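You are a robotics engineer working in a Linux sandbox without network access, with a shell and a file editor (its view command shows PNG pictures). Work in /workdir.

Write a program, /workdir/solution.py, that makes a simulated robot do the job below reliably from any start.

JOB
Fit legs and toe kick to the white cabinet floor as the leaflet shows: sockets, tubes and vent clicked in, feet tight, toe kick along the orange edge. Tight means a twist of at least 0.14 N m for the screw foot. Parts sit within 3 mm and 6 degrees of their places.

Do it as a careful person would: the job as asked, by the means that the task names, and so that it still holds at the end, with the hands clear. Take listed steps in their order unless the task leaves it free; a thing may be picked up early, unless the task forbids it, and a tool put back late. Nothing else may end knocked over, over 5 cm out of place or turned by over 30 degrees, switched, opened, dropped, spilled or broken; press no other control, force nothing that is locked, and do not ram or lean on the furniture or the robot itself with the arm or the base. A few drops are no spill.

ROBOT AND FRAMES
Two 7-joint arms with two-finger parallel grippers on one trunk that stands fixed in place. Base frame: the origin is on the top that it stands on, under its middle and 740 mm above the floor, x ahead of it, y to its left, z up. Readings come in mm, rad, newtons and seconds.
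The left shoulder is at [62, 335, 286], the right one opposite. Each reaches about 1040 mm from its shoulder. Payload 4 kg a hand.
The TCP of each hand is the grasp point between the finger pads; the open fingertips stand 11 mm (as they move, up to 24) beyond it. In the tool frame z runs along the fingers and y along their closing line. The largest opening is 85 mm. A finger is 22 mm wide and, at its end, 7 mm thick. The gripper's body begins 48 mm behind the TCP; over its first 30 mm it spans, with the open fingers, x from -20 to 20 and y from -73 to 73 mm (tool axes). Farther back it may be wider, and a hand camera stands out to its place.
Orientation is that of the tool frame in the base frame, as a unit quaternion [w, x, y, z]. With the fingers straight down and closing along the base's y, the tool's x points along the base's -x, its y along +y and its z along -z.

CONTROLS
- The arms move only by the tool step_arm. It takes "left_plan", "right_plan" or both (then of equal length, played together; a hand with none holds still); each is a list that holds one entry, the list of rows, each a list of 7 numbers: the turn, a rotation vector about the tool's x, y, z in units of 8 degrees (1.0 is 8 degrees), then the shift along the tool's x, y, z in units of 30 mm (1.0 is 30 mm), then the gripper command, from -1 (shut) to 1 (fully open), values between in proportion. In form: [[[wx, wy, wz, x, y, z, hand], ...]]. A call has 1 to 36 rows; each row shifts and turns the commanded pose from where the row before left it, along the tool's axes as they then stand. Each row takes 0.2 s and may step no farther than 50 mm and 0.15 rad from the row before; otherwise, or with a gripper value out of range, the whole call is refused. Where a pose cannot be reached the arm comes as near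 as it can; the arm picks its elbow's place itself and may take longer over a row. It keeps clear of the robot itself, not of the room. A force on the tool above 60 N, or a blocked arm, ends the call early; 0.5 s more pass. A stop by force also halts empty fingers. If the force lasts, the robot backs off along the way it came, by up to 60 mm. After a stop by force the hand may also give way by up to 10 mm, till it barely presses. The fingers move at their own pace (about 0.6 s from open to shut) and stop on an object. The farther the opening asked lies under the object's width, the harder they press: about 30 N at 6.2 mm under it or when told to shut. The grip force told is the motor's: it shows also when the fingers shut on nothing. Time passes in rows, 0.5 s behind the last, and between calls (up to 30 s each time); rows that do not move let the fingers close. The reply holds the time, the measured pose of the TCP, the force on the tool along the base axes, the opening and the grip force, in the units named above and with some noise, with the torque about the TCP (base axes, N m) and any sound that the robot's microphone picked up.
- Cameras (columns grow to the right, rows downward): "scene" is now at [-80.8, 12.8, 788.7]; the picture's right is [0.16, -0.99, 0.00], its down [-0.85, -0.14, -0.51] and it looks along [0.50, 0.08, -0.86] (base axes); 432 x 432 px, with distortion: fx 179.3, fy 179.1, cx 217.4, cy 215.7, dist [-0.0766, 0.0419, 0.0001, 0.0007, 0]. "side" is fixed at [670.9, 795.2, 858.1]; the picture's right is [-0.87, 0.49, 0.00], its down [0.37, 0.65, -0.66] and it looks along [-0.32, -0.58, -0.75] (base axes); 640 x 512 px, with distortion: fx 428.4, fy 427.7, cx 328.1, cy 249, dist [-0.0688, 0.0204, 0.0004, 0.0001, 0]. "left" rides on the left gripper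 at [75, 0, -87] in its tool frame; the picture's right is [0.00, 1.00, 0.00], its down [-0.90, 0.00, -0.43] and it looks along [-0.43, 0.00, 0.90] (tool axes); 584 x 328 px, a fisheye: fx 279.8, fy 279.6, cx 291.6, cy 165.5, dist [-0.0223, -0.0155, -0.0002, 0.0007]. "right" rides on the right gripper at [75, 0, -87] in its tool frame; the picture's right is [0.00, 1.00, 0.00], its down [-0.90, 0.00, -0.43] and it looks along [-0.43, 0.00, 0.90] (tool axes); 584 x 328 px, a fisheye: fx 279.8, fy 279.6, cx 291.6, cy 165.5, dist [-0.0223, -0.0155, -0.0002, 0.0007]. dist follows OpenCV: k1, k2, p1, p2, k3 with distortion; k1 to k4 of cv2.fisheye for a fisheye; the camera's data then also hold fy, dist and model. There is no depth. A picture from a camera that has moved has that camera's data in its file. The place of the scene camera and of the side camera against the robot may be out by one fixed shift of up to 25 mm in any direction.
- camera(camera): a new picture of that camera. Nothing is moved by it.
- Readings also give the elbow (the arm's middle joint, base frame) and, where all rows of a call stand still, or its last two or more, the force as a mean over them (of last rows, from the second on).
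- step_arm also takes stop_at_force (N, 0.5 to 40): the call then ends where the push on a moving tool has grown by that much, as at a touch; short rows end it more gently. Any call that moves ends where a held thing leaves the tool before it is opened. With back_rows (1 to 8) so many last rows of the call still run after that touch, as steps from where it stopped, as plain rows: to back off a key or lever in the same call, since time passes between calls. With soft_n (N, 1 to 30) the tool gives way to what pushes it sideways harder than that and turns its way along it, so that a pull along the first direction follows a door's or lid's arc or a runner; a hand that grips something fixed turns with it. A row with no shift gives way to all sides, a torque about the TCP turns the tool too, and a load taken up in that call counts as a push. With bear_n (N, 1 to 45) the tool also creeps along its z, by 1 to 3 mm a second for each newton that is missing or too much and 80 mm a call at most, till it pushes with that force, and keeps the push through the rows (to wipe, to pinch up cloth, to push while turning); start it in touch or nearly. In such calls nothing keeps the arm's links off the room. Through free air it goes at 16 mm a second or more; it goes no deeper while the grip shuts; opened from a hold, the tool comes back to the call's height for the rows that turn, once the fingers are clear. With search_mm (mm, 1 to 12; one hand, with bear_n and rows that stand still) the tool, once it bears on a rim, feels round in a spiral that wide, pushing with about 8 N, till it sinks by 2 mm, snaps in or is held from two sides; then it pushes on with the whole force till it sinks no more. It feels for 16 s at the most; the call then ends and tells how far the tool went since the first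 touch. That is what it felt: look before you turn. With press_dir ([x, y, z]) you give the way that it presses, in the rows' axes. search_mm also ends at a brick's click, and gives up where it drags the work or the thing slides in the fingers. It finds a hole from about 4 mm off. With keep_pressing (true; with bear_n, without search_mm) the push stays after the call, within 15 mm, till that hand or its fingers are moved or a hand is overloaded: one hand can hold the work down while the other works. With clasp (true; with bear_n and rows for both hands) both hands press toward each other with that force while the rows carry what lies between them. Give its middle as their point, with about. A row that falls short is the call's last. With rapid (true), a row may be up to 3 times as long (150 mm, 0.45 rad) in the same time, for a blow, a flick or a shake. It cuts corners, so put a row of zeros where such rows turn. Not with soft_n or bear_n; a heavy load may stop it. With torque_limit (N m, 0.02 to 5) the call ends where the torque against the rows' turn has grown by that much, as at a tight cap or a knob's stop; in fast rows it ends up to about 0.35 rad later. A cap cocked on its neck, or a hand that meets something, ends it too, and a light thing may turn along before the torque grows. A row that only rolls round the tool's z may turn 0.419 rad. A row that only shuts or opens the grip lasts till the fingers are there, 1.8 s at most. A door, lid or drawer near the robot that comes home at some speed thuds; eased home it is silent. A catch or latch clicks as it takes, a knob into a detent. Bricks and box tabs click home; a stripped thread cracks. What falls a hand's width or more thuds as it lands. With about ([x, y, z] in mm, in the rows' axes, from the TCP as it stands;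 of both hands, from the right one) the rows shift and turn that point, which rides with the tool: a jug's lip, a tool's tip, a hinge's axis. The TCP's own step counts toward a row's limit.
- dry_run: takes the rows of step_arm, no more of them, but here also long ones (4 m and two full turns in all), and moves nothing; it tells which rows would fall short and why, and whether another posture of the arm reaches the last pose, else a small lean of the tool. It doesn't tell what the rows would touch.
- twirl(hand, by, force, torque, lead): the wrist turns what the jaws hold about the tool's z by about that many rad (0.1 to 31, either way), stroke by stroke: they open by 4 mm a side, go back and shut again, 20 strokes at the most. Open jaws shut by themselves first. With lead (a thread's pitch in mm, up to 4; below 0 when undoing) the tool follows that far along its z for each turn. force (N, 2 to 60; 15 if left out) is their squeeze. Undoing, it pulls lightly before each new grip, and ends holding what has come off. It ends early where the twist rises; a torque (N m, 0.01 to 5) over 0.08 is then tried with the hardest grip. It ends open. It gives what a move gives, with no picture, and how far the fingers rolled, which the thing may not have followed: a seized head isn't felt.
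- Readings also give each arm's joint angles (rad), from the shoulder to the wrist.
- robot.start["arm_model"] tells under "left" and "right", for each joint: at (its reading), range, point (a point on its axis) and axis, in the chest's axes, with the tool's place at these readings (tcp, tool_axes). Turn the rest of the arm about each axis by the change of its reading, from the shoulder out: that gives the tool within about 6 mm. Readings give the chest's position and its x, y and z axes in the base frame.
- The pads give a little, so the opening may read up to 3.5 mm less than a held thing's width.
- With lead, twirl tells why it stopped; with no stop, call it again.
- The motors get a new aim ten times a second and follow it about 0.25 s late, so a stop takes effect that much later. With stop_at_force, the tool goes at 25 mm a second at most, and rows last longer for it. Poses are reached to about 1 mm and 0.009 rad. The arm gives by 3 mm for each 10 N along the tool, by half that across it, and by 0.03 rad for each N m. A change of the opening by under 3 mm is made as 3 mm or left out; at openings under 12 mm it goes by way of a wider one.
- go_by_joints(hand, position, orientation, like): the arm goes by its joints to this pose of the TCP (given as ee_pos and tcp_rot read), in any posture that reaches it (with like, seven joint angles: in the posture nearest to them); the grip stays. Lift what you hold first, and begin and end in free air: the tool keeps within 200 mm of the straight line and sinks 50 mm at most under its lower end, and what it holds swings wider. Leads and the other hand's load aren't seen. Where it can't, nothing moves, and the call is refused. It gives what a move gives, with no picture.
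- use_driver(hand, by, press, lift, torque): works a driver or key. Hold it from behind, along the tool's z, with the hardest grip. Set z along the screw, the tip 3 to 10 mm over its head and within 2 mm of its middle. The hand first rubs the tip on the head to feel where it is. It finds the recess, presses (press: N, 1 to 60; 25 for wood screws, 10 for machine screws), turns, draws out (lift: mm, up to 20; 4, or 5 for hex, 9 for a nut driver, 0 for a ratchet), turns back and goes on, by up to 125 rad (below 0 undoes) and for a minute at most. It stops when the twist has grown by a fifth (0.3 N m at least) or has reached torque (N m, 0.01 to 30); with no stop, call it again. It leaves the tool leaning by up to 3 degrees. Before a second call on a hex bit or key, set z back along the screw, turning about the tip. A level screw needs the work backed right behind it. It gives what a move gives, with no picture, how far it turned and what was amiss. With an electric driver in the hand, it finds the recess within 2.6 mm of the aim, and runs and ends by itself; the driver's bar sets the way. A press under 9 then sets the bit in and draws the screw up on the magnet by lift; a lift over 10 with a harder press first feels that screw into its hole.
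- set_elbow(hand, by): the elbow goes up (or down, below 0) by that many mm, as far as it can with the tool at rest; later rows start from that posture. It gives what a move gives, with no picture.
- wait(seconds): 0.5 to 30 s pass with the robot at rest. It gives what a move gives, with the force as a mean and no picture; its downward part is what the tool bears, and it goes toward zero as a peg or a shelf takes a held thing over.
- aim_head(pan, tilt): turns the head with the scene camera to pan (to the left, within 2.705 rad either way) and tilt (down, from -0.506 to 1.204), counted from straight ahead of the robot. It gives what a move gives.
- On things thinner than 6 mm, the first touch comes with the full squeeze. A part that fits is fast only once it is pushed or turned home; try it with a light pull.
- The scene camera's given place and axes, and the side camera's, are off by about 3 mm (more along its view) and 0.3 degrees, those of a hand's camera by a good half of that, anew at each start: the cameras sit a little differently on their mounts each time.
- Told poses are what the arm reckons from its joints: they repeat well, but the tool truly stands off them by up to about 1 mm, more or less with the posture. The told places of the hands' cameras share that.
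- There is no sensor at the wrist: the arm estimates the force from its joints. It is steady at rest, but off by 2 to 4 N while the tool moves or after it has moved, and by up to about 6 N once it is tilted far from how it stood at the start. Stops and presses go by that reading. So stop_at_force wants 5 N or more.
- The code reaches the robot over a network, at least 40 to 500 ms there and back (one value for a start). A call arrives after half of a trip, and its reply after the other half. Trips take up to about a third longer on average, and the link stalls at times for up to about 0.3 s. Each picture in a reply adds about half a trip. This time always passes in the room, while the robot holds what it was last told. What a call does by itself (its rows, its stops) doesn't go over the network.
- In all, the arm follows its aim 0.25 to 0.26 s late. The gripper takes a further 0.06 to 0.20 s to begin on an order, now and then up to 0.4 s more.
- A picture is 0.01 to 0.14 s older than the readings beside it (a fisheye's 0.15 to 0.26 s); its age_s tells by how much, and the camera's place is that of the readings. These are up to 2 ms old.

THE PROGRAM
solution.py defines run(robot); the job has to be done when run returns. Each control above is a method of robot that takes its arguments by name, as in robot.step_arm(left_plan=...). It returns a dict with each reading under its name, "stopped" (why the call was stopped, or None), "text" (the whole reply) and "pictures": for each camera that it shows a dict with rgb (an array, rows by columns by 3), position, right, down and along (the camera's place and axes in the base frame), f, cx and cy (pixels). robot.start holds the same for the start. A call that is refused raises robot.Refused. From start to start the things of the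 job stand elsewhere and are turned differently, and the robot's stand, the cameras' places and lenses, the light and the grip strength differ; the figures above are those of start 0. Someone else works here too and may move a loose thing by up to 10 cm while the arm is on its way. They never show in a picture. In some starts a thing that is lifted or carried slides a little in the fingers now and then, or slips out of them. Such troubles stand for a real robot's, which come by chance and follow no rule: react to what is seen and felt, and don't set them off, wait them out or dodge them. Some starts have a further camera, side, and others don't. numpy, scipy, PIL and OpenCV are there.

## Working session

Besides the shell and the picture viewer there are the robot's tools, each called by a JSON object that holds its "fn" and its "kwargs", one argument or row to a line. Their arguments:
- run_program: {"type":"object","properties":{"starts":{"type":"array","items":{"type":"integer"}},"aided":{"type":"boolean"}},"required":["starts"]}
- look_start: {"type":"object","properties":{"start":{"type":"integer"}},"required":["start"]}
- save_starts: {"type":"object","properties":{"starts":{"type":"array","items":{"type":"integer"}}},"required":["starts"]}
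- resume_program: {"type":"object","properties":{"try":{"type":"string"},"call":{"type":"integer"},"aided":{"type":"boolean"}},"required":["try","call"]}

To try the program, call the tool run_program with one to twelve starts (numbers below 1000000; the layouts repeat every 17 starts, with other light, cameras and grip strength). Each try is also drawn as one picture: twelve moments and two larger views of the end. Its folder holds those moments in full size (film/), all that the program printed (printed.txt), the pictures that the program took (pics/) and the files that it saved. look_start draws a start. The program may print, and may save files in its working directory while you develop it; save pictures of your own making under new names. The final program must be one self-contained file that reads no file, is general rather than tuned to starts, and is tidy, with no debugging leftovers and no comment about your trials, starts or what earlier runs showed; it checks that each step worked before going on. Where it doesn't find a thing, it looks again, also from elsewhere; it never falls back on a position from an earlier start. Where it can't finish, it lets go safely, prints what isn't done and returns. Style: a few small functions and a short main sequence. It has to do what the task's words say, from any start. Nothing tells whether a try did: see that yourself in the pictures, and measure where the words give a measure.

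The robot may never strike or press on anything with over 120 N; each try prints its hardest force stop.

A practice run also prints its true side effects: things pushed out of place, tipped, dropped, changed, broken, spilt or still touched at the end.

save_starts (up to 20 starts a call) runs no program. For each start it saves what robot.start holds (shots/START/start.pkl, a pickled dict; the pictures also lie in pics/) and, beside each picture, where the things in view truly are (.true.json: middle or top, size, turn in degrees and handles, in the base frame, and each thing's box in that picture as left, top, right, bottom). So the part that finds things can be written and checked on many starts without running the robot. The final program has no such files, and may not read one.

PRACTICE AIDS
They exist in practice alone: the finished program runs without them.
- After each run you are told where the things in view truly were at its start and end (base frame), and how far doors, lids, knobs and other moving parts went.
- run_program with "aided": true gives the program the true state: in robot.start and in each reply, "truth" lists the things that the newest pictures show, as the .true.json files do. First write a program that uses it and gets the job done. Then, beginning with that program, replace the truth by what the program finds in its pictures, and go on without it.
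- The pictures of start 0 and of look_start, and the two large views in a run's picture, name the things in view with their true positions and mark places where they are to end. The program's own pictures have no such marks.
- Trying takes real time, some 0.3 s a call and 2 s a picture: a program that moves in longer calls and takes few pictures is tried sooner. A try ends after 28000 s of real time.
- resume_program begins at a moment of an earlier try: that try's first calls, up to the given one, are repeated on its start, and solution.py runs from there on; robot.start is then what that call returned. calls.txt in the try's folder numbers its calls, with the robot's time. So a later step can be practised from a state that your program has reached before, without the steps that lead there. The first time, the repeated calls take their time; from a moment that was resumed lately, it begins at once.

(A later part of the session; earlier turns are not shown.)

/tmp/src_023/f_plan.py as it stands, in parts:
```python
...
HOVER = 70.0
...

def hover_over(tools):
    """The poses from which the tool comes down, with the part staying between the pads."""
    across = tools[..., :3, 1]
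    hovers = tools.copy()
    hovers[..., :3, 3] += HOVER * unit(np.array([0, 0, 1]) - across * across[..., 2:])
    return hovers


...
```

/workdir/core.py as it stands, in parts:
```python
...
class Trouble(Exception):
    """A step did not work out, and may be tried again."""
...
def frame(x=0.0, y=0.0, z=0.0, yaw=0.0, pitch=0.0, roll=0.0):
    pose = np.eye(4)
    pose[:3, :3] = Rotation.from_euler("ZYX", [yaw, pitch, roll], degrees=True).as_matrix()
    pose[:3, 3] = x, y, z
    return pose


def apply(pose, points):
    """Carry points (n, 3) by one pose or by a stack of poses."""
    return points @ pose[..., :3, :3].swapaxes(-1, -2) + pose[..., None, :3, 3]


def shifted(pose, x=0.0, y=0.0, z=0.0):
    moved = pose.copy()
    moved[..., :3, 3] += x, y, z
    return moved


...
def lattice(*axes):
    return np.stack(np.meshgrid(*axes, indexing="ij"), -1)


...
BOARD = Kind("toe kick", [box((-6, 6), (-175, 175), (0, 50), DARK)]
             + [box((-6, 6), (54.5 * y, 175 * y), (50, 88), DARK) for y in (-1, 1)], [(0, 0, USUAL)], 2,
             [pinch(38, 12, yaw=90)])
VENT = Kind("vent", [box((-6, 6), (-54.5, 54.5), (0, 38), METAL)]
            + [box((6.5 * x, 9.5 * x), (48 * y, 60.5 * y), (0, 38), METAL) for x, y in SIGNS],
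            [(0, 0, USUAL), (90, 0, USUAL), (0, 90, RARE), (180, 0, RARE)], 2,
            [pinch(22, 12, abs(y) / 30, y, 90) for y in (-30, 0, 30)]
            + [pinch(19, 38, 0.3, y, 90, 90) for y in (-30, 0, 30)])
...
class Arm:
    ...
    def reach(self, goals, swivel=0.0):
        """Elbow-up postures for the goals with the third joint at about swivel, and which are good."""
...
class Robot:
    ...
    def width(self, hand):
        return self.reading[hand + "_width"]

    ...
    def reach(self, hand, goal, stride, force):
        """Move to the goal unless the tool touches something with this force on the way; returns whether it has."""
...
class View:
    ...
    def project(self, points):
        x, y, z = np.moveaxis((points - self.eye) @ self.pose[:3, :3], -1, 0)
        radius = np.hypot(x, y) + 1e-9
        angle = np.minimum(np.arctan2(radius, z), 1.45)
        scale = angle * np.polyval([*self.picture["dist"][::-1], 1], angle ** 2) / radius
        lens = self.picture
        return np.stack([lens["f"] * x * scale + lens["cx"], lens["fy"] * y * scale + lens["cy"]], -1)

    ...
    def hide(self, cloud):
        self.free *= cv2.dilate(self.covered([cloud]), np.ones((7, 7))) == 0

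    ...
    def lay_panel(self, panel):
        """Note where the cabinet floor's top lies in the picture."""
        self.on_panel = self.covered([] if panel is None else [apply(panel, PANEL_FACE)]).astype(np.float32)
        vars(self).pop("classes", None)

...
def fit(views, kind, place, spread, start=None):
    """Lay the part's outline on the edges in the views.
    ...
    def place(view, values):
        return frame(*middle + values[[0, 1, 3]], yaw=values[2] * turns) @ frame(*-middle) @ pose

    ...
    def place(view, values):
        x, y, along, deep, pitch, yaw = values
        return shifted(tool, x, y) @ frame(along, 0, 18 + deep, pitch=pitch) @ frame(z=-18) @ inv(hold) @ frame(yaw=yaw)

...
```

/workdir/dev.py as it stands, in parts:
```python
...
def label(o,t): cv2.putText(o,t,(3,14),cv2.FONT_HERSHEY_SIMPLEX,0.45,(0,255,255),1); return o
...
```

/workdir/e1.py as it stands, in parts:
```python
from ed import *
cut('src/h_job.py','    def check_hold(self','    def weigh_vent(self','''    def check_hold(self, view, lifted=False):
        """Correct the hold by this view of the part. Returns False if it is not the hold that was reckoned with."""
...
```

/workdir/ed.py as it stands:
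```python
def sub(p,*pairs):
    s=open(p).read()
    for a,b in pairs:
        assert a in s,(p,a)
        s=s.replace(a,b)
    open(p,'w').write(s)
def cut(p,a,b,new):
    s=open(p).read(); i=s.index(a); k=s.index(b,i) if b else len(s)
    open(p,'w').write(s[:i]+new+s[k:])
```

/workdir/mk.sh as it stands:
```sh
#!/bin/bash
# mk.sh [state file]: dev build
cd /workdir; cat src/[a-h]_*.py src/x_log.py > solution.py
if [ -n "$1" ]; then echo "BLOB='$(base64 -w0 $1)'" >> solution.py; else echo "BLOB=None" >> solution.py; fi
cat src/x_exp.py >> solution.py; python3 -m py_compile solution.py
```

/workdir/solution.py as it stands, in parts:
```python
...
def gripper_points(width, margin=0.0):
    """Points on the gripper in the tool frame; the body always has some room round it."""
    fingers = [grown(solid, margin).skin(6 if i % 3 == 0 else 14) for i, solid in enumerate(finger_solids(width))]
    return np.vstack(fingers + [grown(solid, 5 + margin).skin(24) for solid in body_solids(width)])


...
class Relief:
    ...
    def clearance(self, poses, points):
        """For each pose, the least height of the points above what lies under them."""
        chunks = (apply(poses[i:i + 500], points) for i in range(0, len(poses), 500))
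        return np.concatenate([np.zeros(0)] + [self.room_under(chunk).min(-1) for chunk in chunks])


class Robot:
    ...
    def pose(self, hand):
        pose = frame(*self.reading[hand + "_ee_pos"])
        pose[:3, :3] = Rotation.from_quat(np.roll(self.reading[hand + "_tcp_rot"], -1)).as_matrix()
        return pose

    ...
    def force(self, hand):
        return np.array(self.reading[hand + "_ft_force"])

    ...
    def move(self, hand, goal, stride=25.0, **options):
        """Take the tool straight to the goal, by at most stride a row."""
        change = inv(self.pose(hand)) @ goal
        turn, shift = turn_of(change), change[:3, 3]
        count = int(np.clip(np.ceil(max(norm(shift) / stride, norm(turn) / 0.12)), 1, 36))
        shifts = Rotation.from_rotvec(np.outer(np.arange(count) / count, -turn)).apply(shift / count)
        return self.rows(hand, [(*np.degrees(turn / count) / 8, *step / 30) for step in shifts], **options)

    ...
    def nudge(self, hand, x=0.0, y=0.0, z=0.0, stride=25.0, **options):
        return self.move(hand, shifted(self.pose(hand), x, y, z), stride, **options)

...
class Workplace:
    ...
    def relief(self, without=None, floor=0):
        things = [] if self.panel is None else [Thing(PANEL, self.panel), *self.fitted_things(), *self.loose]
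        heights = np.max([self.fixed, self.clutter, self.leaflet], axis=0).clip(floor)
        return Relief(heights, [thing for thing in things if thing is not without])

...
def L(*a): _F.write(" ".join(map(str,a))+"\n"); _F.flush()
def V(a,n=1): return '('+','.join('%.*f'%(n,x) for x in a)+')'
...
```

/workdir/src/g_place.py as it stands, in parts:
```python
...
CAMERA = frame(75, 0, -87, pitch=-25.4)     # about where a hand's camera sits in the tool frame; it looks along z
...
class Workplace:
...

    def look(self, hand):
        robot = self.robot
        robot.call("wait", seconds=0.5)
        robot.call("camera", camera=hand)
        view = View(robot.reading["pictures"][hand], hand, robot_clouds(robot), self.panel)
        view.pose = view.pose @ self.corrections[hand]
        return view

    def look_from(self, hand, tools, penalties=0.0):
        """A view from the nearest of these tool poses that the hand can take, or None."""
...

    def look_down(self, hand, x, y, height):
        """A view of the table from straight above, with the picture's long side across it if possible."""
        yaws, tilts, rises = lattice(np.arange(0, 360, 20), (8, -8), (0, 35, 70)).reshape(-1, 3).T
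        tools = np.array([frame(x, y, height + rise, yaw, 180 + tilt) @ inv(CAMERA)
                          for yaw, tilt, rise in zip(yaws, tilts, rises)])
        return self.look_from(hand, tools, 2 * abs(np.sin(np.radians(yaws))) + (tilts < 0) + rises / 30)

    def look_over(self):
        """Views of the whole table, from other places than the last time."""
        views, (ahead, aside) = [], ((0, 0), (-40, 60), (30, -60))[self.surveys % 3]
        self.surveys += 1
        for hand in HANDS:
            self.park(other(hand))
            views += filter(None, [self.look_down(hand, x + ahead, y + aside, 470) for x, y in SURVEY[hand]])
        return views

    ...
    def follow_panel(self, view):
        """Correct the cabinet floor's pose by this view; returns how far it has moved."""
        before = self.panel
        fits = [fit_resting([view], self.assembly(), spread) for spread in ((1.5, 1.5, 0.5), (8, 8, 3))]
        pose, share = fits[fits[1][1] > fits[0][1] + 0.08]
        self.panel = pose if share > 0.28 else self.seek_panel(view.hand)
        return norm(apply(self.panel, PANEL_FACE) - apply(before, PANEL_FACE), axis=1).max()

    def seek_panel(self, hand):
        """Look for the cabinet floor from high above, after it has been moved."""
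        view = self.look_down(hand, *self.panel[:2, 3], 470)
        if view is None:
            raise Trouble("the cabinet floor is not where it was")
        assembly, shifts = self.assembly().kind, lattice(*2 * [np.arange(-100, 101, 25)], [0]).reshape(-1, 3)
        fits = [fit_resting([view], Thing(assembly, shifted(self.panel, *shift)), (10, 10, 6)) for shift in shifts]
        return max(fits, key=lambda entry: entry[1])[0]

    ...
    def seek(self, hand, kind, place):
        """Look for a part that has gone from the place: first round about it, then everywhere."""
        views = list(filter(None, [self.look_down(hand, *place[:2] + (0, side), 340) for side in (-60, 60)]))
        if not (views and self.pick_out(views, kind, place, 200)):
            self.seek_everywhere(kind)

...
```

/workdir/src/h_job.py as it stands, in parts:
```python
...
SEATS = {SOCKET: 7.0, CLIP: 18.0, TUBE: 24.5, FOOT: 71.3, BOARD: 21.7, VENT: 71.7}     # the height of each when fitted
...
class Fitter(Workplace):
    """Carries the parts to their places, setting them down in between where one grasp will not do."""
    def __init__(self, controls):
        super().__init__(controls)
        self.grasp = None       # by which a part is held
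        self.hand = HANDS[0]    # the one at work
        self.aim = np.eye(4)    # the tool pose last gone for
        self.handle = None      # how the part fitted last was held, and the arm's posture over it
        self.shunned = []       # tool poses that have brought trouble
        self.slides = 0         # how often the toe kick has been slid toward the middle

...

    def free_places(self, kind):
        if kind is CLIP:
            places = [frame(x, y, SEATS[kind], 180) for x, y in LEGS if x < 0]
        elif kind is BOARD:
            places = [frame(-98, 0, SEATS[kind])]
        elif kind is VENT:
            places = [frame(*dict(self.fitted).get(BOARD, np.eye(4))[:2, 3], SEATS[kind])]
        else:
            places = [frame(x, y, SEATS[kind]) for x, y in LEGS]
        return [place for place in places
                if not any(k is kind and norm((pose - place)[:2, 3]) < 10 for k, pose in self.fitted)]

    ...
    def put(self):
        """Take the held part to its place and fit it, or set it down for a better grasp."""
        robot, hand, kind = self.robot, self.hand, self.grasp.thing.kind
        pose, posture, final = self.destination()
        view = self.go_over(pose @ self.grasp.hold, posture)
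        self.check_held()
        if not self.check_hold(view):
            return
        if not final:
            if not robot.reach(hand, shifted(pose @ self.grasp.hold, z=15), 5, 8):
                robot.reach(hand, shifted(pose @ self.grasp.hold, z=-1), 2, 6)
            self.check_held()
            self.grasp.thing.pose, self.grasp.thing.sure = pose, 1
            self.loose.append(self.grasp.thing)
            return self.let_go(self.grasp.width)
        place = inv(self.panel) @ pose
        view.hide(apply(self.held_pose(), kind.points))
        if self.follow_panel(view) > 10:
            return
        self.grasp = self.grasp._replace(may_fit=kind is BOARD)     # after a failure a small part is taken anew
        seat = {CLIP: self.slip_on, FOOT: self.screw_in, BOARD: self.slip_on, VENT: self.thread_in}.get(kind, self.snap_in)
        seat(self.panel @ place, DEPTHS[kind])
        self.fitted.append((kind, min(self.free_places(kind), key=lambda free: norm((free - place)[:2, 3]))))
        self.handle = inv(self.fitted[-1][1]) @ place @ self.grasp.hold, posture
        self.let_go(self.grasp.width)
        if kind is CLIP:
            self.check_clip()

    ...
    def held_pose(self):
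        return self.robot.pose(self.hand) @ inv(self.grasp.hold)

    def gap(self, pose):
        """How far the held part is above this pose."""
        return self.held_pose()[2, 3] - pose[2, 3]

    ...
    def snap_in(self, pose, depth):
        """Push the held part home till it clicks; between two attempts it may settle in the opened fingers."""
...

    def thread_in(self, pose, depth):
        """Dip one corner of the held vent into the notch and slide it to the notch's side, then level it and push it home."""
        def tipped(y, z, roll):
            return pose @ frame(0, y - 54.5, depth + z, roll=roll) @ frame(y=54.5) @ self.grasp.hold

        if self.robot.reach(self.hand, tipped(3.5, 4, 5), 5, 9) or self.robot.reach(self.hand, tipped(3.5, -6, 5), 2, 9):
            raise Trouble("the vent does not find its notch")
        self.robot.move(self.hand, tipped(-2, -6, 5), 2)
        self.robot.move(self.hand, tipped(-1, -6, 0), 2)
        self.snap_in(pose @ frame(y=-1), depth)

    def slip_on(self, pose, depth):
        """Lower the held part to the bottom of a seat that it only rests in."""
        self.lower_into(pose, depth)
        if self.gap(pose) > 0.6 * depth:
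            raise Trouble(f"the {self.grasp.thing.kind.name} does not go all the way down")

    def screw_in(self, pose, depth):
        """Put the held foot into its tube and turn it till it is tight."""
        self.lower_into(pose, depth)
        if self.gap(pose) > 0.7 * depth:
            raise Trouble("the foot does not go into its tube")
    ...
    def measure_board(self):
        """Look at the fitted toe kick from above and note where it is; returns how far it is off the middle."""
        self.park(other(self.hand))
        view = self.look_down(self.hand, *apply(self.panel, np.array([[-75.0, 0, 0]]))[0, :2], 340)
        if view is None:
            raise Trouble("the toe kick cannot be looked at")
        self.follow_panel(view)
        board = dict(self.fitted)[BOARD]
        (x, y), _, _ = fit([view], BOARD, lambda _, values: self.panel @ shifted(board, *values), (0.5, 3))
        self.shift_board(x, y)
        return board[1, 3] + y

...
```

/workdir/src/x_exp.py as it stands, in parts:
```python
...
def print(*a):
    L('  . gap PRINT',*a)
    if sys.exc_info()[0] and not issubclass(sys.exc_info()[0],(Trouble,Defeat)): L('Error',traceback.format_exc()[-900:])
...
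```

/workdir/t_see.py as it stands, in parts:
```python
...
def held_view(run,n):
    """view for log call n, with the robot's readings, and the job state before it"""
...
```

```bash
cd /workdir && python3 - <<'E'
from ed import *
sub('src/g_place.py',
('''    def look_down(self, hand, x, y, height):
        """A view of the table from straight above, with the picture's long side across it if possible."""
        yaws, tilts, rises = lattice(np.arange(0, 360, 20), (8, -8), (0, 35, 70)).reshape(-1, 3).T
        tools = np.array([frame(x, y, height + rise, yaw, 180 + tilt) @ inv(CAMERA)
                          for yaw, tilt, rise in zip(yaws, tilts, rises)])
        return self.look_from(hand, tools, 2 * abs(np.sin(np.radians(yaws))) + (tilts < 0) + rises / 30)
''','''    def look_down(self, hand, spot, tilt=8):
        """A view down from the spot, with the picture's long side along its y if possible.

        tilt: by about how many degrees the camera looks aside, away from the fingers.
        """
        yaws, leans, rises = lattice(np.arange(0, 360, 20), (0, 16), (0, 35, 70)).reshape(-1, 3).T
        tools = np.array([spot @ frame(0, 0, rise, yaw, 180 + tilt - lean) @ inv(CAMERA)
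                          for yaw, lean, rise in zip(yaws, leans, rises)])
        return self.look_from(hand, tools, 2 * abs(np.sin(np.radians(yaws))) + leans / 16 + rises / 30)
'''),
('self.look_down(hand, x + ahead, y + aside, 470)','self.look_down(hand, frame(x + ahead, y + aside, 470))'),
('self.look_down(hand, *self.panel[:2, 3], 470)','self.look_down(hand, shifted(self.panel, z=470))'),
('self.look_down(hand, *place[:2] + (0, side), 340)','self.look_down(hand, frame(*place[:2] + (0, side), 340))'))
sub('src/h_job.py',
('''        view = self.look_down(self.hand, *apply(self.panel, np.array([[-75.0, 0, 0]]))[0, :2], 340)
''','''        view = self.look_down(self.hand, self.panel @ frame(-98, 0, 340), tilt=-8)
'''),
('''        view.hide(apply(self.held_pose(), kind.points))
''',''),
('''    def free_places(self, kind):
''','''    def look(self, hand):
        view = super().look(hand)
        if self.grasp and hand == self.hand:
            view.hide(apply(self.held_pose(), self.grasp.thing.kind.points))
        return view

    def free_places(self, kind):
'''))
E
cat > t_mb2.py <<'E'
from t_see import *
import time
seen=set()
for l in open('/tmp/mb.txt'):
    run,n=l.split()[:2]; n=int(n); v_=re.findall(r'\(([-\d.,]+)\)',l)
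    if len(v_)<2 or not run.startswith('026'): continue
    tr=[float(x) for x in v_[1].split(',')]
    if (run,tuple(tr)) in seen: continue
    seen.add((run,tuple(tr)))
    try: v,j=held_view(run,n)
    except Exception as e: print(run,n,'err',e); continue
    a=v.after or j; j.panel=a.panel; j.fitted=[f for f in a.fitted if f[0] is not VENT]
    if j.robot.width(v.hand)<14 and j.grasp: v.hide(apply(j.held_pose(),VENT.points))
    j.seek_panel=lambda h:j.panel
    j.follow_panel(v); v.lay_panel(j.panel)
    b=frame(-98,tr[1],21.7); px=v.project(apply(j.panel@b,np.array([[0,0,88.],[0,175,88],[0,-175,88]])))
    out=[]
    for sp in ((0.5,3),(1,10)):
        r=[]
        for dy in (0,-10,10):
            (x,y),s,_=fit([v],BOARD,lambda _,val:j.panel@shifted(b,val[0],val[1]+dy),sp); r.append(y+dy)
            if dy==0: x0,s0=x-98-tr[0],s
        out.append('x%.1f s%.2f y%s'%(x0,s0,np.round(r,1)))
    print(run,n,'rows',px[:,1].round(),*out,flush=True)
E
python3 t_mb2.py
```

```text
026_start11 476 rows [177. 178. 173.] x0.3 s0.48 y[1.4 1.2 1.7] x0.3 s0.49 y[1.5 1.4 1.5]
026_start11 542 rows [177. 179. 172.] x-1.2 s0.47 y[ 0.4 -6.2  0.6] x-1.2 s0.49 y[0.4 0.3 0.4]
026_start11 632 rows [228. 214. 223.] x-1.0 s0.59 y[0.5 0.3 0.7] x-1.1 s0.60 y[0.5 0.5 0.5]
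026_start11 670 rows [230. 215. 224.] x-1.0 s0.62 y[ 0.7 -0.4  1.5] x-1.0 s0.64 y[0.7 0.6 0.8]
026_start11 681 rows [230. 214. 226.] x-0.5 s0.62 y[ 0.6 -4.1  1.1] x-0.6 s0.64 y[0.6 0.5 0.6]
026_start14 393 rows [176. 181. 167.] x-0.5 s0.46 y[-0.1 -0.4  7. ] x-0.5 s0.46 y[-0.1 -0.1 -0. ]
026_start14 537 rows [177. 181. 169.] x-1.0 s0.46 y[ 0.  -0.3  6.8] x-1.1 s0.46 y[ 0. -0.  0.]
026_start14 572 rows [176. 180. 169.] x-1.0 s0.43 y[-0.  -5.1  5.8] x-1.1 s0.44 y[-0.  -0.1  0. ]
026_start14 583 rows [175. 179. 168.] x-0.5 s0.47 y[ 0.4 -8.2  3.3] x-0.6 s0.49 y[0.5 0.4 0.5]
026_start15 439 rows [175. 186. 161.] x0.1 s0.51 y[0.5 0.3 0.7] x0.1 s0.51 y[0.5 0.5 0.5]
026_start15 464 rows [176. 187. 161.] x0.1 s0.52 y[ 0.5 -8.5  7.4] x0.1 s0.52 y[0.5 0.4 0.5]
026_start16 470 rows [228. 264. 173.] x-0.2 s0.46 y[-1.1 -9.4  6. ] x-0.2 s0.46 y[-1.1 -1.2 -1.1]
026_start16 498 rows [177. 191. 159.] x0.5 s0.41 y[-0.6 -9.   8. ] x0.5 s0.42 y[-0.6 -0.7 -0.6]
026_start34 506 rows [229. 249. 190.] x-1.6 s0.40 y[ 0.6  0.1 14.7] x-1.7 s0.42 y[ 0.5  0.4 18. ]
026_start34 517 rows [228. 249. 189.] x-0.2 s0.61 y[ 0.3 -0.1  0.5] x-0.2 s0.61 y[0.3 0.3 0.3]
026_start34 528 rows [231. 252. 191.] x-0.4 s0.58 y[ 0.8 -0.2  1.7] x-0.4 s0.58 y[0.8 0.8 0.9]
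026_start34 628 rows [176. 145. 203.] x-1.4 s0.54 y[ 0.6 -5.9  3.1] x-1.4 s0.54 y[0.7 0.6 0.8]
026_start38 546 rows [178. 184. 167.] x-0.1 s0.44 y[ 0.2 -0.3  6.3] x-0.2 s0.44 y[0.2 0.1 0.2]
026_start38 614 rows [178. 186. 167.] x-0.5 s0.47 y[ 0.1 -6.9  7.6] x-0.6 s0.49 y[0.1 0.  0.1]
026_start38 625 rows [179. 187. 167.] x-0.7 s0.47 y[ 0.8 -7.2  9.3] x-0.8 s0.48 y[0.9 0.8 0.9]
026_start39 459 rows [233. 156. 290.] x-0.3 s0.50 y[ 1.7 -6.3 11.6] x-0.1 s0.50 y[1.8 1.7 1.8]
026_start39 470 rows [235. 158. 291.] x-0.8 s0.51 y[ 2.  -5.5  9.3] x-0.7 s0.49 y[2.1 2.  2.1]
026_start43 597 rows [154. 172. 139.] x-0.7 s0.53 y[-0.6 -0.9 -0.2] x-0.7 s0.53 y[-0.6 -0.6 -0.6]
026_start43 608 rows [155. 174. 139.] x-0.5 s0.55 y[-0.3 -0.6  0.1] x-0.6 s0.55 y[-0.3 -0.3 -0.3]
026_start43 635 rows [154. 172. 138.] x-0.9 s0.52 y[-0.7 -8.3  8.8] x-0.9 s0.53 y[-0.7 -0.8 -0.7]
026_start46 394 rows [177. 197. 152.] x1.2 s0.19 y[ -1.2 -11.3   6.2] x1.2 s0.20 y[ -1.3 -14.9   0.3]
026_start46 476 rows [178. 198. 153.] x-1.0 s0.46 y[ 0.3 -0.2  9.3] x-1.3 s0.45 y[0.3 0.3 0.4]
026_start46 557 rows [179. 199. 154.] x-1.3 s0.51 y[ 0.3 -0.4  7.2] x-1.4 s0.52 y[0.4 0.3 0.4]
026_start46 592 rows [177. 198. 152.] x-0.4 s0.46 y[ 0.  -1.5  2.8] x-0.5 s0.45 y[-0.  -0.1  0.1]
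026_start46 603 rows [176. 198. 151.] x0.3 s0.47 y[-0.3 -1.5  8. ] x0.2 s0.49 y[-0.4 -0.4 -0.3]
026_start64 446 rows [175. 172. 174.] x-1.0 s0.55 y[1.1 0.8 1.5] x-1.0 s0.55 y[1.2 1.1 1.2]
026_start64 473 rows [174. 170. 174.] x-0.4 s0.49 y[ 1.2 -6.8  3. ] x-0.5 s0.49 y[1.2 1.2 1.3]
026_start8 457 rows [231. 228. 214.] x-0.6 s0.56 y[-0.4 -0.8  2.8] x-0.7 s0.56 y[-0.4 -0.4 -0.3]
026_start8 540 rows [230. 227. 214.] x-0.9 s0.59 y[-0.  -0.5  8.6] x-0.9 s0.59 y[-0.  -0.1  7.7]
026_start91 480 rows [226. 151. 284.] x-1.5 s0.54 y[ 0.8 -0.2 11.5] x-1.5 s0.53 y[0.8 0.8 0.8]
026_start91 572 rows [227. 273. 163.] x-1.2 s0.54 y[ 0.1 -7.4  6.7] x-1.2 s0.54 y[0.1 0.1 0.2]
026_start91 635 rows [179. 184. 170.] x-1.4 s0.49 y[ 0.3 -8.8  8.1] x-1.5 s0.49 y[0.3 0.2 0.4]
026_start91 646 rows [177. 182. 168.] x0.4 s0.51 y[ 0.2 -8.1  8.2] x0.3 s0.51 y[0.2 0.2 0.2]
```

```bash
cd /workdir && python3 - <<'E'
from ed import *
sub('src/h_job.py',
('(0.5, 3))\n        self.shift_board','(1, 10))\n        self.shift_board'),
('''        self.grasp = None
        robot.move(hand, hover_over(robot.pose(hand)), 10)
''','''        self.grasp = None
        robot.move(hand, hover_over(robot.pose(hand)), 10)
        room = self.relief().clearance(robot.pose(hand)[None], gripper_points(0))[0]
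        if room < 10:       # a tall part is still between the fingers
            robot.move(hand, hover_over(robot.pose(hand), min(20 - room, HOVER)), 10)
'''))
sub('src/f_plan.py',('def hover_over(tools):','def hover_over(tools, height=HOVER):'),('+= HOVER * unit','+= height * unit'))
E
cat > src/x_exp.py <<'E'

def _trial(s,pose,depth,steps):
    robot,hand=s.robot,s.hand; out=[]
    def goal(y,z,roll): return pose @ frame(0, y - 54.5, depth + z, roll=roll) @ frame(y=54.5) @ s.grasp.hold
    robot.move(hand,goal(3.5,4,5),8)
    for st in steps:
        g=goal(*st); robot.move(hand,g,2); sh=(robot.pose(hand)-g)[2,3]; out.append('%.1f/%.0f'%(sh,robot.force(hand)[2]))
        if sh>2.2: out.append('BLOCKED'); break
    robot.nudge(hand,z=35,stride=8)
    return ' '.join(out)
def _exp(s,pose,depth):
    robot,hand=s.robot,s.hand
    A=[(3.5,-6,5),(-2,-6,5),(-1,-6,0)]; B=[(3.5,-6,5),(-2,-6,5),(-3,-6,0)]; 
    for name,steps in (('B',B),('A',A)):
      for dx,dy,dyaw in [(0,0,0),(0,0,0),(0,1.5,0),(0,-2,0),(1,0,0),(-1,0,0),(0,0,1),(0,0,-1),(2,0,0),(-2,0,0)]:
        v=s.look(hand); T=[t for t in _TR['t'] if t['name']=='toe kick board'][0]
        y=apply(inv(s.panel),np.array([T['centre']]))[0]
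        p=s.panel@frame(dict(s.fitted)[BOARD][0,3]+dx,y[1]+dy,SEATS[VENT],dyaw)
        if (inv(p)@pose)[0,0]<0: p=p@frame(yaw=180)
        # keep the board near the middle by pushing to the side that it is away from
        L('TRIAL',name,dx,dy,dyaw,'board',V(y),'flip',(inv(s.panel)@p)[0,0]<0,_trial(s,p,depth,steps))
        v=s.look(hand); T=[t for t in _TR['t'] if t['name']=='toe kick board'][0]; y=apply(inv(s.panel),np.array([T['centre']]))[0]
        if abs(y[1])>14:
            p=s.panel@frame(dict(s.fitted)[BOARD][0,3],y[1],SEATS[VENT])
            if (inv(p)@pose)[0,0]<0: p=p@frame(yaw=180)
            L('BACK',_trial(s,p,depth,B+[(-3,-12,0),(abs(y[1])+8,-12,0)]))
    raise SystemError('done')
Fitter.thread_in=_exp
E
cat src/x_plain.py | head -0; sed -n '/^def print/,$p' src/x_plain.py >> src/x_exp.py; ./mk.sh runs/026_start11/state_609.pk; tail -20 solution.py | cut -c1-150; ./lg.sh 026_start11 600 613; sed -n '604,612p' runs/026_start11/calls.txt
```

```text
        if (inv(p)@pose)[0,0]<0: p=p@frame(yaw=180)
        # keep the board near the middle by pushing to the side that it is away from
        L('TRIAL',name,dx,dy,dyaw,'board',V(y),'flip',(inv(s.panel)@p)[0,0]<0,_trial(s,p,depth,steps))
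        v=s.look(hand); T=[t for t in _TR['t'] if t['name']=='toe kick board'][0]; y=apply(inv(s.panel),np.array([T['centre']]))[0]
        if abs(y[1])>14:
            p=s.panel@frame(dict(s.fitted)[BOARD][0,3],y[1],SEATS[VENT])
            if (inv(p)@pose)[0,0]<0: p=p@frame(yaw=180)
            L('BACK',_trial(s,p,depth,B+[(-3,-12,0),(abs(y[1])+8,-12,0)]))
    raise SystemError('done')
Fitter.thread_in=_exp
def print(*a):
    L('  . gap PRINT',*a)
    if sys.exc_info()[0] and not issubclass(sys.exc_info()[0],(Trouble,Defeat)): L('Error',traceback.format_exc()[-900:])
_run=run
def run(robot):
    if BLOB:
        j=restore(robot,BLOB); j.get_bearings=lambda:True; G['Fitter']=lambda r:j
    try: _run(robot); snapshot(_J[0])
    except Exception: L('Error',traceback.format_exc()[-600:])
    finish()
600 1825 go_b l (422.9,383.7,274.6) F(-1,0,0) w22.1  
601 1829 go_b l (231.5,-154.0,188.2) F(-1,-2,3) w22.1  
602 1830 go_b l (231.8,-153.9,137.5) F(-2,-2,2) w22.1  
  . fit_resting 0.85 d(0.2,-0.3,-0.0) vent(248.2,-154.3,60.5) yaw90.2 up0.00 
605 1835 step l (231.8,-154.7,68.0) F(-2,-2,2) w22.1 stop=12 
606 1836 step l (231.9,-154.7,68.2) F(-2,-1,2) w12.0  
607 1839 step l (232.5,-154.8,138.9) F(-1,-2,1) w12.0  
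  . fit_held 0.84 d(0.7,0.4,-0.1)(0.0,0.1,-0.0) vent(248.3,-154.5,130.2) yaw90.2 up0.00 
  . fit_held 0.84 d(0.7,0.4,-0.3)(0.0,0.2,-0.0) vent(248.1,-154.5,130.3) yaw90.2 up0.00 
  . chamfer_evidence 0.5 
  . destination vent(223.2,112.3,90.7) yaw-1.3 up1.00 final=True q(1.2,0.5,-0.0,1.9,0.2,1.3,-2.8) 
610 go_by_joints REFUSED it found no way there; nothing moved (1.16,0.38,-0.01,1.81,0.21,1.44,-2.80)
  !! TROUBLE it found no way there; nothing moved
611 1847 go_b l (284.0,24.8,196.2) F(-0,-2,1) w12.0  
612 1852 go_b l (223.3,104.0,226.8) F(-0,-1,0) w12.0  
613 1854 go_b l (222.2,103.7,176.0) F(-0,-1,1) w12.0  
604 1835.0 s step_arm
605 1836.2 s step_arm
606 1839.2 s step_arm
607 1840.4 s wait
608 1840.5 s camera
609 1846.7 s go_by_joints
610 1852.4 s go_by_joints
611 1853.6 s go_by_joints
612 1854.8 s wait
```

{"fn": "resume_program", "kwargs": {
  "try": "026_start11",
  "call": 608,
  "aided": true
}}

```text
start 11: the program ran to its end; ended at 1836 s after 0 calls; force stops 0; side effects: cabvent is still touched; picture: runs/027_start11/film.png
truly, at the start (base frame, mm): cabinet floor middle [324.0, 120.0, 9.0], turned -90.0 degrees; toe kick clip middle [427.0, 355.0, 14.0], turned -93.0 degrees; toe kick clip middle [546.0, 509.0, 14.0], turned -36.0 degrees; toe kick board middle [515.0, -170.0, 50.0], turned -90.0 degrees; leg socket middle [126.0, 490.0, 19.0], turned 73.0 degrees; leg tube middle [296.0, -254.0, 15.0], turned -26.0 degrees; screw foot middle [80.0, -186.0, 22.0], turned 5.0 degrees; leg socket middle [227.0, 382.0, 19.0], turned -144.0 degrees; leg tube middle [438.0, -308.0, 15.0], turned 36.0 degrees; screw foot middle [685.0, -108.0, 22.0], turned 8.0 degrees; leg socket middle [136.0, 206.0, 19.0], turned 148.0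 degrees; leg tube middle [157.0, -359.0, 15.0], turned -97.0 degrees; screw foot middle [591.0, -162.0, 22.0], turned 128.0 degrees; leg socket middle [336.0, 406.0, 19.0], turned -17.0 degrees; leg tube middle [128.0, -48.0, 15.0], turned -91.0 degrees; screw foot middle [346.0, -355.0, 22.0], turned 146.0 degrees
truly, at the end (base frame, mm): cabinet floor middle [323.0, 120.0, 9.0], turned -92.0 degrees; toe kick clip middle [251.0, -4.0, 32.0], turned -92.0 degrees; toe kick clip middle [256.0, 247.0, 32.0], turned -91.0 degrees; toe kick board middle [225.0, 113.0, 66.0], turned 89.0 degrees; leg socket middle [261.0, -3.0, 26.0], turned -2.0 degrees; leg tube middle [261.0, -3.0, 62.0], turned 134.0 degrees; screw foot middle [269.0, 247.0, 93.0], turned -11.0 degrees; leg socket middle [268.0, 247.0, 26.0], turned 178.0 degrees; leg tube middle [268.0, 247.0, 62.0], turned -107.0 degrees; screw foot middle [386.0, 243.0, 93.0], turned 83.0 degrees; leg socket middle [379.0, -6.0, 26.0], turned 88.0 degrees; leg tube middle [386.0, 243.0, 62.0], turned -107.0 degrees; screw foot middle [379.0, -7.0, 93.0], turned 146.0 degrees; leg socket middle [386.0, 244.0, 26.0], turned -2.0 degrees; leg tube middle [379.0, -6.0, 62.0], turned 73.0 degrees; screw foot middle [261.0, -3.0, 93.0], turned -96.0 degrees
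```

```bash
cd /workdir && cat runs/027_start11/log.txt | tail; cat runs/027_start11/printed.txt
```

```text
    self.put()
    ~~~~~~~~^^
  File "solution.py", line 1937, in w
    def w(s,*a,**k): snapshot(s); return g(s,*a,**k)
                     ~~~~~~~~^^^
  File "solution.py", line 1922, in snapshot
    open('state_%d.pk'%_N[0],'wb').write(zlib.compress(pickle.dumps(S))); L('  . state',_N[0])
                                                       ~~~~~~~~~~~~^^^
AttributeError: Can't get local object 'run.<locals>.<lambda>'
```

```bash
cd /workdir && sed -i 's/j.get_bearings=lambda:True;/Workplace.get_bearings=lambda s:True;/' src/x_plain.py src/x_exp.py && ./mk.sh runs/026_start11/state_609.pk
```

```text
(no output)
```

{"fn": "resume_program", "kwargs": {
  "try": "026_start11",
  "call": 608,
  "aided": true
}}

```text
start 11: the program ran to its end; ended at 2103 s after 207 calls; force stops 0; side effects: none; picture: runs/028_start11/film.png
truly, at the start (base frame, mm): cabinet floor middle [324.0, 120.0, 9.0], turned -90.0 degrees; toe kick clip middle [427.0, 355.0, 14.0], turned -93.0 degrees; toe kick clip middle [546.0, 509.0, 14.0], turned -36.0 degrees; toe kick board middle [515.0, -170.0, 50.0], turned -90.0 degrees; leg socket middle [126.0, 490.0, 19.0], turned 73.0 degrees; leg tube middle [296.0, -254.0, 15.0], turned -26.0 degrees; screw foot middle [80.0, -186.0, 22.0], turned 5.0 degrees; leg socket middle [227.0, 382.0, 19.0], turned -144.0 degrees; leg tube middle [438.0, -308.0, 15.0], turned 36.0 degrees; screw foot middle [685.0, -108.0, 22.0], turned 8.0 degrees; leg socket middle [136.0, 206.0, 19.0], turned 148.0 degrees; leg tube middle [157.0, -359.0, 15.0], turned -97.0 degrees; screw foot middle [591.0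, -162.0, 22.0], turned 128.0 degrees; leg socket middle [336.0, 406.0, 19.0], turned -17.0 degrees; leg tube middle [128.0, -48.0, 15.0], turned -91.0 degrees; screw foot middle [346.0, -355.0, 22.0], turned 146.0 degrees
truly, at the end (base frame, mm): cabinet floor middle [323.0, 120.0, 9.0], turned -92.0 degrees; toe kick clip middle [249.0, -3.0, 32.0], turned -92.0 degrees; toe kick clip middle [256.0, 248.0, 32.0], turned -92.0 degrees; toe kick board middle [224.0, 125.0, 66.0], turned 88.0 degrees; screw foot middle [269.0, 247.0, 93.0], turned -11.0 degrees; leg tube middle [268.0, 247.0, 62.0], turned -107.0 degrees; screw foot middle [386.0, 243.0, 93.0], turned 83.0 degrees; leg socket middle [379.0, -6.0, 26.0], turned 88.0 degrees; leg tube middle [386.0, 243.0, 62.0], turned -107.0 degrees; screw foot middle [379.0, -7.0, 93.0], turned 146.0 degrees; leg socket middle [386.0, 244.0, 26.0], turned -2.0 degrees; leg tube middle [379.0, -6.0, 62.0], turned 73.0 degrees; screw foot middle [261.0, -3.0, 93.0], turned -96.0 degrees; air vent middle [619.0, -74.0, 19.0], turned 180.0 degrees; table football ball middle [359.0, 604.0, 22.0], turned 122.0 degrees; odds dish middle [359.0, 604.0, 9.0], turned -58.0 degrees
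```

```bash
cd /workdir && grep "TRIAL\|BACK\|Error\|TROUBLE" runs/028_start11/log.txt; tail -12 runs/028_start11/log.txt
```

```text
  !! TROUBLE it found no way there; nothing moved
TRIAL B 0 0 0 board (-97.3,-9.6,66.0) flip False 0.4/0 0.3/-0 0.0/-1
TRIAL B 0 0 0 board (-98.2,-11.7,66.0) flip False -0.3/0 0.3/-0 0.4/-1
BACK -0.2/0 0.1/-0 -0.2/1 0.3/1 -0.7/-0
TRIAL B 0 1.5 0 board (-98.8,8.3,66.0) flip False 0.3/1 -0.4/0 -0.1/-0
TRIAL B 0 -2 0 board (-98.8,8.3,66.0) flip False 0.0/1 -0.7/0 0.5/-0
TRIAL B 1 0 0 board (-98.7,4.3,66.0) flip False 0.1/1 0.0/0 0.4/-1
TRIAL B -1 0 0 board (-98.6,2.3,66.0) flip False -0.5/0 0.3/1 0.1/-0
TRIAL B 0 0 1 board (-98.6,0.3,66.0) flip False 0.4/0 0.0/0 2.2/6 BLOCKED
TRIAL B 0 0 -1 board (-98.5,-1.7,66.0) flip False 0.4/-0 0.1/-0 -0.3/2
TRIAL B 2 0 0 board (-98.5,-2.7,66.0) flip False -0.4/-0 -0.1/0 2.3/5 BLOCKED
TRIAL B -2 0 0 board (-98.3,-10.7,66.0) flip False 2.4/8 BLOCKED
TRIAL A 0 0 0 board (-98.3,-10.7,66.0) flip False 0.5/1 -0.9/0 0.3/-0
TRIAL A 0 0 0 board (-99.2,-11.7,66.0) flip False 0.3/0 -0.1/-1 0.8/0
TRIAL A 0 1.5 0 board (-99.2,-13.7,66.0) flip False -0.1/1 -0.2/1 0.2/0
TRIAL A 0 -2 0 board (-99.2,-13.7,66.0) flip False 0.5/0 -0.2/-0 -0.6/0
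BACK 0.7/-0 -0.7/0 0.5/0 0.3/0 -1.4/0
TRIAL A 1 0 0 board (-98.8,8.3,66.0) flip False -0.3/0 0.6/0 0.4/-0
TRIAL A -1 0 0 board (-98.7,6.3,66.0) flip False 0.9/-1 -0.7/0 0.4/-0
TRIAL A 0 0 1 board (-98.7,5.3,66.0) flip False -0.2/1 0.1/-0 2.6/9 BLOCKED
TRIAL A 0 0 -1 board (-98.7,3.3,66.0) flip False 0.1/-0 -0.6/0 1.1/1
TRIAL A 2 0 0 board (-98.7,3.3,66.0) flip False -0.4/1 0.3/0 0.3/0
TRIAL A -2 0 0 board (-98.6,2.3,66.0) flip False 2.2/7 BLOCKED
Error ~^^^^^^^^^^^^^^^^^^^^^^^^^^^^^^^^^^^^^^^^^^^^^^^^^^^^^^^^^^^^^^^^^^^^^^^^^^^^^^^^^^^^^^^^^^^^
    raise SystemError('done')
SystemError: done
    self.put()
    ~~~~~~~~^^
  File "solution.py", line 1937, in w
    def w(s,*a,**k): snapshot(s); return g(s,*a,**k)
                                         ~^^^^^^^^^^
  File "solution.py", line 1675, in put
    seat(self.panel @ place, DEPTHS[kind])
    ~~~~^^^^^^^^^^^^^^^^^^^^^^^^^^^^^^^^^^
  File "solution.py", line 1968, in _exp
    raise SystemError('done')
SystemError: done
```

```bash
cd /workdir && python3 - <<'E'
from ed import *
cut('src/h_job.py','    def thread_in(','    def slip_on(','''    def thread_in(self, pose, depth):
        """Dip one corner of the held vent into the notch and slide it to the notch's side, then level it and push it home."""
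        robot, hand, from_corner = self.robot, self.hand, frame(y=54.5) @ self.grasp.hold

        def settle(corners, roll):
            """Go through these poses of the corner till the vent no longer rides on the rim; returns the last."""
            for corner in corners:
                goal = corner @ frame(roll=roll) @ from_corner
                if not robot.move(hand, goal, 2, stop_at_force=15) and (robot.pose(hand) - goal)[2, 3] < 1.5:
                    return corner
            raise Trouble("the vent does not find its notch")

        dip = pose @ frame(0, -51, depth - 6)
        if robot.reach(hand, dip @ frame(z=10, roll=5) @ from_corner, 5, 9):
            raise Trouble("the vent is stopped above its notch")
        dip = settle([dip @ frame(x) for x in (0, 1.8, -1.8, 3.6, -3.6)], 5)
        side = settle([dip @ frame(y=-5.5)], 5)
        level = settle([side @ frame(y=-1, yaw=yaw) for yaw in (0, 1, -1, 2, -2)], 0)
        self.snap_in(level @ frame(0, 57.5, 6 - depth), depth)

''')
sub('src/h_job.py',
('''        if self.gap(pose) > 0.6 * depth:
            raise Trouble(f"the {self.grasp.thing.kind.name} does not go all''','''        if self.gap(pose) > min(0.6 * depth, 7):
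            raise Trouble(f"the {self.grasp.thing.kind.name} does not go all'''))
E
cat > src/x_exp.py <<'E'

_ti_=Fitter.thread_in
def _snap(s,pose,depth):
    g=pose@frame(z=20)@s.grasp.hold; r=s.robot.reach(s.hand,g,2,9); L('RESULT', 'stopped' if r else 'in', V((s.robot.pose(s.hand)-g)[:3,3]),V(s.robot.force(s.hand),0))
Fitter.snap_in=_snap
def _exp(s,pose,depth):
    robot,hand=s.robot,s.hand; rs=np.random.default_rng(1)
    for dx,dy,dyaw in [(0,0,0),(2,0,0),(-2,0,0),(0,0,1),(0,0,-1.5),(3,0,0),(-3,0,0),(0,3,0),(0,-3.5,0),(0,0,2),(0,0,-2.5),(2,2,1),(-2,-2,1),(2,-2,-1),(-2,2,-1),(4,0,0),(-4,0,0),(0,5,0),(0,-5.5,0),(0,0,0)]:
        v=s.look(hand); T=[t for t in _TR['t'] if t['name']=='toe kick board'][0]
        y=apply(inv(s.panel),np.array([T['centre']]))[0]
        p=s.panel@frame(dict(s.fitted)[BOARD][0,3]+dx,y[1]+dy,SEATS[VENT],dyaw)
        n=_N[0]; L('TRIAL',dx,dy,dyaw,'board',V(y))
        try: _ti_(s,p,depth)
        except Trouble: pass
        L('CALLS',_N[0]-n); robot.move(hand,p@frame(z=70)@s.grasp.hold,8)
    raise SystemError('done')
Fitter.thread_in=_exp
E
sed -n '/^def print/,$p' src/x_plain.py >> src/x_exp.py; ./mk.sh runs/026_start11/state_609.pk
```

```text
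(no output)
```

{"fn": "resume_program", "kwargs": {
  "try": "026_start11",
  "call": 608,
  "aided": true
}}

```text
start 11: the program ran to its end; ended at 2119 s after 180 calls; force stops 0; side effects: none; picture: runs/029_start11/film.png
truly, at the start (base frame, mm): cabinet floor middle [324.0, 120.0, 9.0], turned -90.0 degrees; toe kick clip middle [427.0, 355.0, 14.0], turned -93.0 degrees; toe kick clip middle [546.0, 509.0, 14.0], turned -36.0 degrees; toe kick board middle [515.0, -170.0, 50.0], turned -90.0 degrees; leg socket middle [126.0, 490.0, 19.0], turned 73.0 degrees; leg tube middle [296.0, -254.0, 15.0], turned -26.0 degrees; screw foot middle [80.0, -186.0, 22.0], turned 5.0 degrees; leg socket middle [227.0, 382.0, 19.0], turned -144.0 degrees; leg tube middle [438.0, -308.0, 15.0], turned 36.0 degrees; screw foot middle [685.0, -108.0, 22.0], turned 8.0 degrees; leg socket middle [136.0, 206.0, 19.0], turned 148.0 degrees; leg tube middle [157.0, -359.0, 15.0], turned -97.0 degrees; screw foot middle [591.0, -162.0, 22.0], turned 128.0 degrees; leg socket middle [336.0, 406.0, 19.0], turned -17.0 degrees; leg tube middle [128.0, -48.0, 15.0], turned -91.0 degrees; screw foot middle [346.0, -355.0, 22.0], turned 146.0 degrees
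truly, at the end (base frame, mm): cabinet floor middle [323.0, 120.0, 9.0], turned -92.0 degrees; toe kick clip middle [250.0, -4.0, 32.0], turned -91.0 degrees; toe kick clip middle [258.0, 249.0, 32.0], turned -92.0 degrees; toe kick board middle [225.0, 108.0, 66.0], turned 88.0 degrees; screw foot middle [269.0, 247.0, 93.0], turned -11.0 degrees; leg tube middle [268.0, 247.0, 62.0], turned -107.0 degrees; screw foot middle [386.0, 243.0, 93.0], turned 83.0 degrees; leg socket middle [379.0, -6.0, 26.0], turned 88.0 degrees; leg tube middle [386.0, 243.0, 62.0], turned -107.0 degrees; screw foot middle [379.0, -7.0, 93.0], turned 146.0 degrees; leg socket middle [386.0, 244.0, 26.0], turned -2.0 degrees; leg tube middle [379.0, -6.0, 62.0], turned 73.0 degrees; screw foot middle [261.0, -3.0, 93.0], turned -96.0 degrees; air vent middle [618.0, -77.0, 19.0], turned 175.0 degrees; table football ball middle [359.0, 604.0, 22.0], turned 122.0 degrees; odds dish middle [359.0, 604.0, 9.0], turned -58.0 degrees
```

```bash
cd /workdir && grep "TRIAL\|RESULT\|CALLS\|TROUBLE" runs/029_start11/log.txt | tr '\n' ' ' | sed 's/TRIAL/\n/g'
```

```text
  !! TROUBLE it found no way there; nothing moved 
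 0 0 0 board (-97.4,-9.8,66.0) RESULT in (-0.4,-0.5,0.4) (0,-0,1) CALLS 5 
 2 0 0 board (-99.4,-9.9,66.0) RESULT in (0.5,-0.6,-0.4) (-1,-1,1) CALLS 5 
 -2 0 0 board (-98.4,-9.8,66.0) RESULT in (0.2,-3.1,0.4) (-4,-4,31) CALLS 8 
 0 0 1 board (-97.3,-14.8,66.0) RESULT in (0.3,-0.2,0.2) (0,-1,1) CALLS 5 
 0 0 -1.5 board (-97.3,-14.8,66.0) RESULT in (0.3,-0.5,0.5) (1,1,4) CALLS 5 
 3 0 0 board (-97.3,-14.8,66.0) RESULT in (0.1,-0.1,0.4) (-2,-0,0) CALLS 5 
 -3 0 0 board (-97.3,-14.8,66.0) RESULT in (0.6,-0.3,0.3) (1,-1,3) CALLS 5 
 0 3 0 board (-97.3,-14.8,66.0) RESULT in (0.4,-0.3,-0.4) (-0,-0,0) CALLS 5 
 0 -3.5 0 board (-97.3,-14.8,66.0) RESULT in (0.2,-0.6,0.4) (-0,-0,2) CALLS 5 
 0 0 2 board (-97.3,-14.8,66.0) RESULT in (0.1,0.1,0.9) (-0,-0,1) CALLS 5 
 0 0 -2.5 board (-97.3,-14.8,66.0) RESULT in (-0.6,-0.2,0.4) (-1,-1,2) CALLS 5 
 2 2 1 board (-97.3,-14.8,66.0) RESULT in (0.1,-0.6,-0.2) (-1,-0,0) CALLS 5 
 -2 -2 1 board (-97.3,-14.8,66.0) RESULT in (0.1,-0.2,0.1) (-1,0,3) CALLS 5 
 2 -2 -1 board (-97.3,-14.8,66.0) RESULT in (0.1,0.6,0.5) (0,-1,0) CALLS 5 
 -2 2 -1 board (-97.3,-14.8,66.0) RESULT in (0.1,-0.3,0.2) (-1,1,2) CALLS 5 
 4 0 0 board (-97.3,-14.8,66.0) RESULT in (0.2,0.2,0.2) (-2,-1,1) CALLS 5 
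 -4 0 0 board (-97.3,-14.8,66.0) RESULT in (-0.3,0.2,0.2) (-0,-1,2) CALLS 5 
 0 5 0 board (-97.3,-14.8,66.0) RESULT in (0.3,-0.1,0.2) (-0,-1,0) CALLS 5 
 0 -5.5 0 board (-97.3,-14.8,66.0) RESULT in (0.5,0.4,0.2) (-1,-1,1) CALLS 5 
 0 0 0 board (-97.3,-14.8,66.0) RESULT in (0.0,-0.7,-0.9) (-0,0,0) CALLS 5 
```

```bash
cd /workdir && sed -n '/TRIAL 2 0 0/,/TRIAL 0 0 -1.5/p' runs/029_start11/log.txt | cut -c1-150; cat > t_x.py <<'E'
from t_see import *
fs=sorted(glob.glob('runs/029_start11/pics/*_left.png'),key=lambda f:int(f.split('/')[-1].split('_')[0]))
ims=[label(cv2.resize(cv2.imread(f)[:,140:444],None,fx=1.8,fy=1.8,interpolation=cv2.INTER_CUBIC),f[-14:]) for f in (fs[-18],fs[-17],fs[-16])]
cv2.imwrite('v/a.png',np.hstack(ims)); print(len(fs))
E
python3 t_x.py
```

```text
TRIAL 2 0 0 board (-99.4,-9.9,66.0)
626 1868 step l (224.9,104.9,152.9) F(0,-1,0) w12.0 stop=9 
627 1870 step l (224.6,105.2,142.4) F(0,-1,0) w12.0 stop=15 
628 1871 step l (225.4,99.9,142.4) F(-1,1,-1) w12.0 stop=15 
629 1872 step l (224.4,101.8,138.7) F(-1,-1,-0) w12.0 stop=15 
630 1874 step l (225.5,104.1,126.2) F(-1,-1,1) w12.0 stop=9 
RESULT in (0.5,-0.6,-0.4) (-1,-1,1)
CALLS 5
631 1877 step l (225.1,104.9,177.2) F(-1,-1,-0) w12.0  
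633 cam left
TRIAL -2 0 0 board (-98.4,-9.8,66.0)
634 1880 step l (220.7,104.7,153.1) F(-0,-0,0) w12.0 stop=9 
635 1881 step l (222.0,106.5,144.8) F(-1,2,7) w12.0 stop=15 
636 1882 step l (222.8,105.0,142.2) F(-1,3,8) w12.0 stop=15 
637 1884 step l (222.5,100.0,142.4) F(-0,3,6) w12.0 stop=15 
638 1885 step l (222.3,101.3,142.5) F(-2,-1,15) w12.0 stop=15 
639 1886 step l (222.0,101.6,142.3) F(-3,1,26) w12.0 stop=15 
640 1887 step l (222.7,101.3,139.9) F(-4,1,30) w12.0 stop=15 
641 1889 step l (223.9,101.7,127.0) F(-4,-4,31) w12.0 stop=9 
RESULT in (0.2,-3.1,0.4) (-4,-4,31)
CALLS 8
642 1891 step l (222.3,108.2,164.7) F(0,-1,-1) w12.0  
644 cam left
TRIAL 0 0 1 board (-97.3,-14.8,66.0)
645 1894 step l (222.7,100.9,152.4) F(-2,-1,-0) w12.0 stop=9 
646 1896 step l (223.3,99.4,143.4) F(-0,-1,-0) w12.0 stop=15 
647 1897 step l (222.9,94.8,141.2) F(-0,-1,-0) w12.0 stop=15 
648 1898 step l (222.8,96.4,139.5) F(-1,-0,-1) w12.0 stop=15 
649 1900 step l (223.3,99.6,126.8) F(0,-1,1) w12.0 stop=9 
RESULT in (0.3,-0.2,0.2) (0,-1,1)
CALLS 5
650 1902 step l (222.9,100.3,176.9) F(-1,-1,-1) w12.0  
652 cam left
TRIAL 0 0 -1.5 board (-97.3,-14.8,66.0)
23
```

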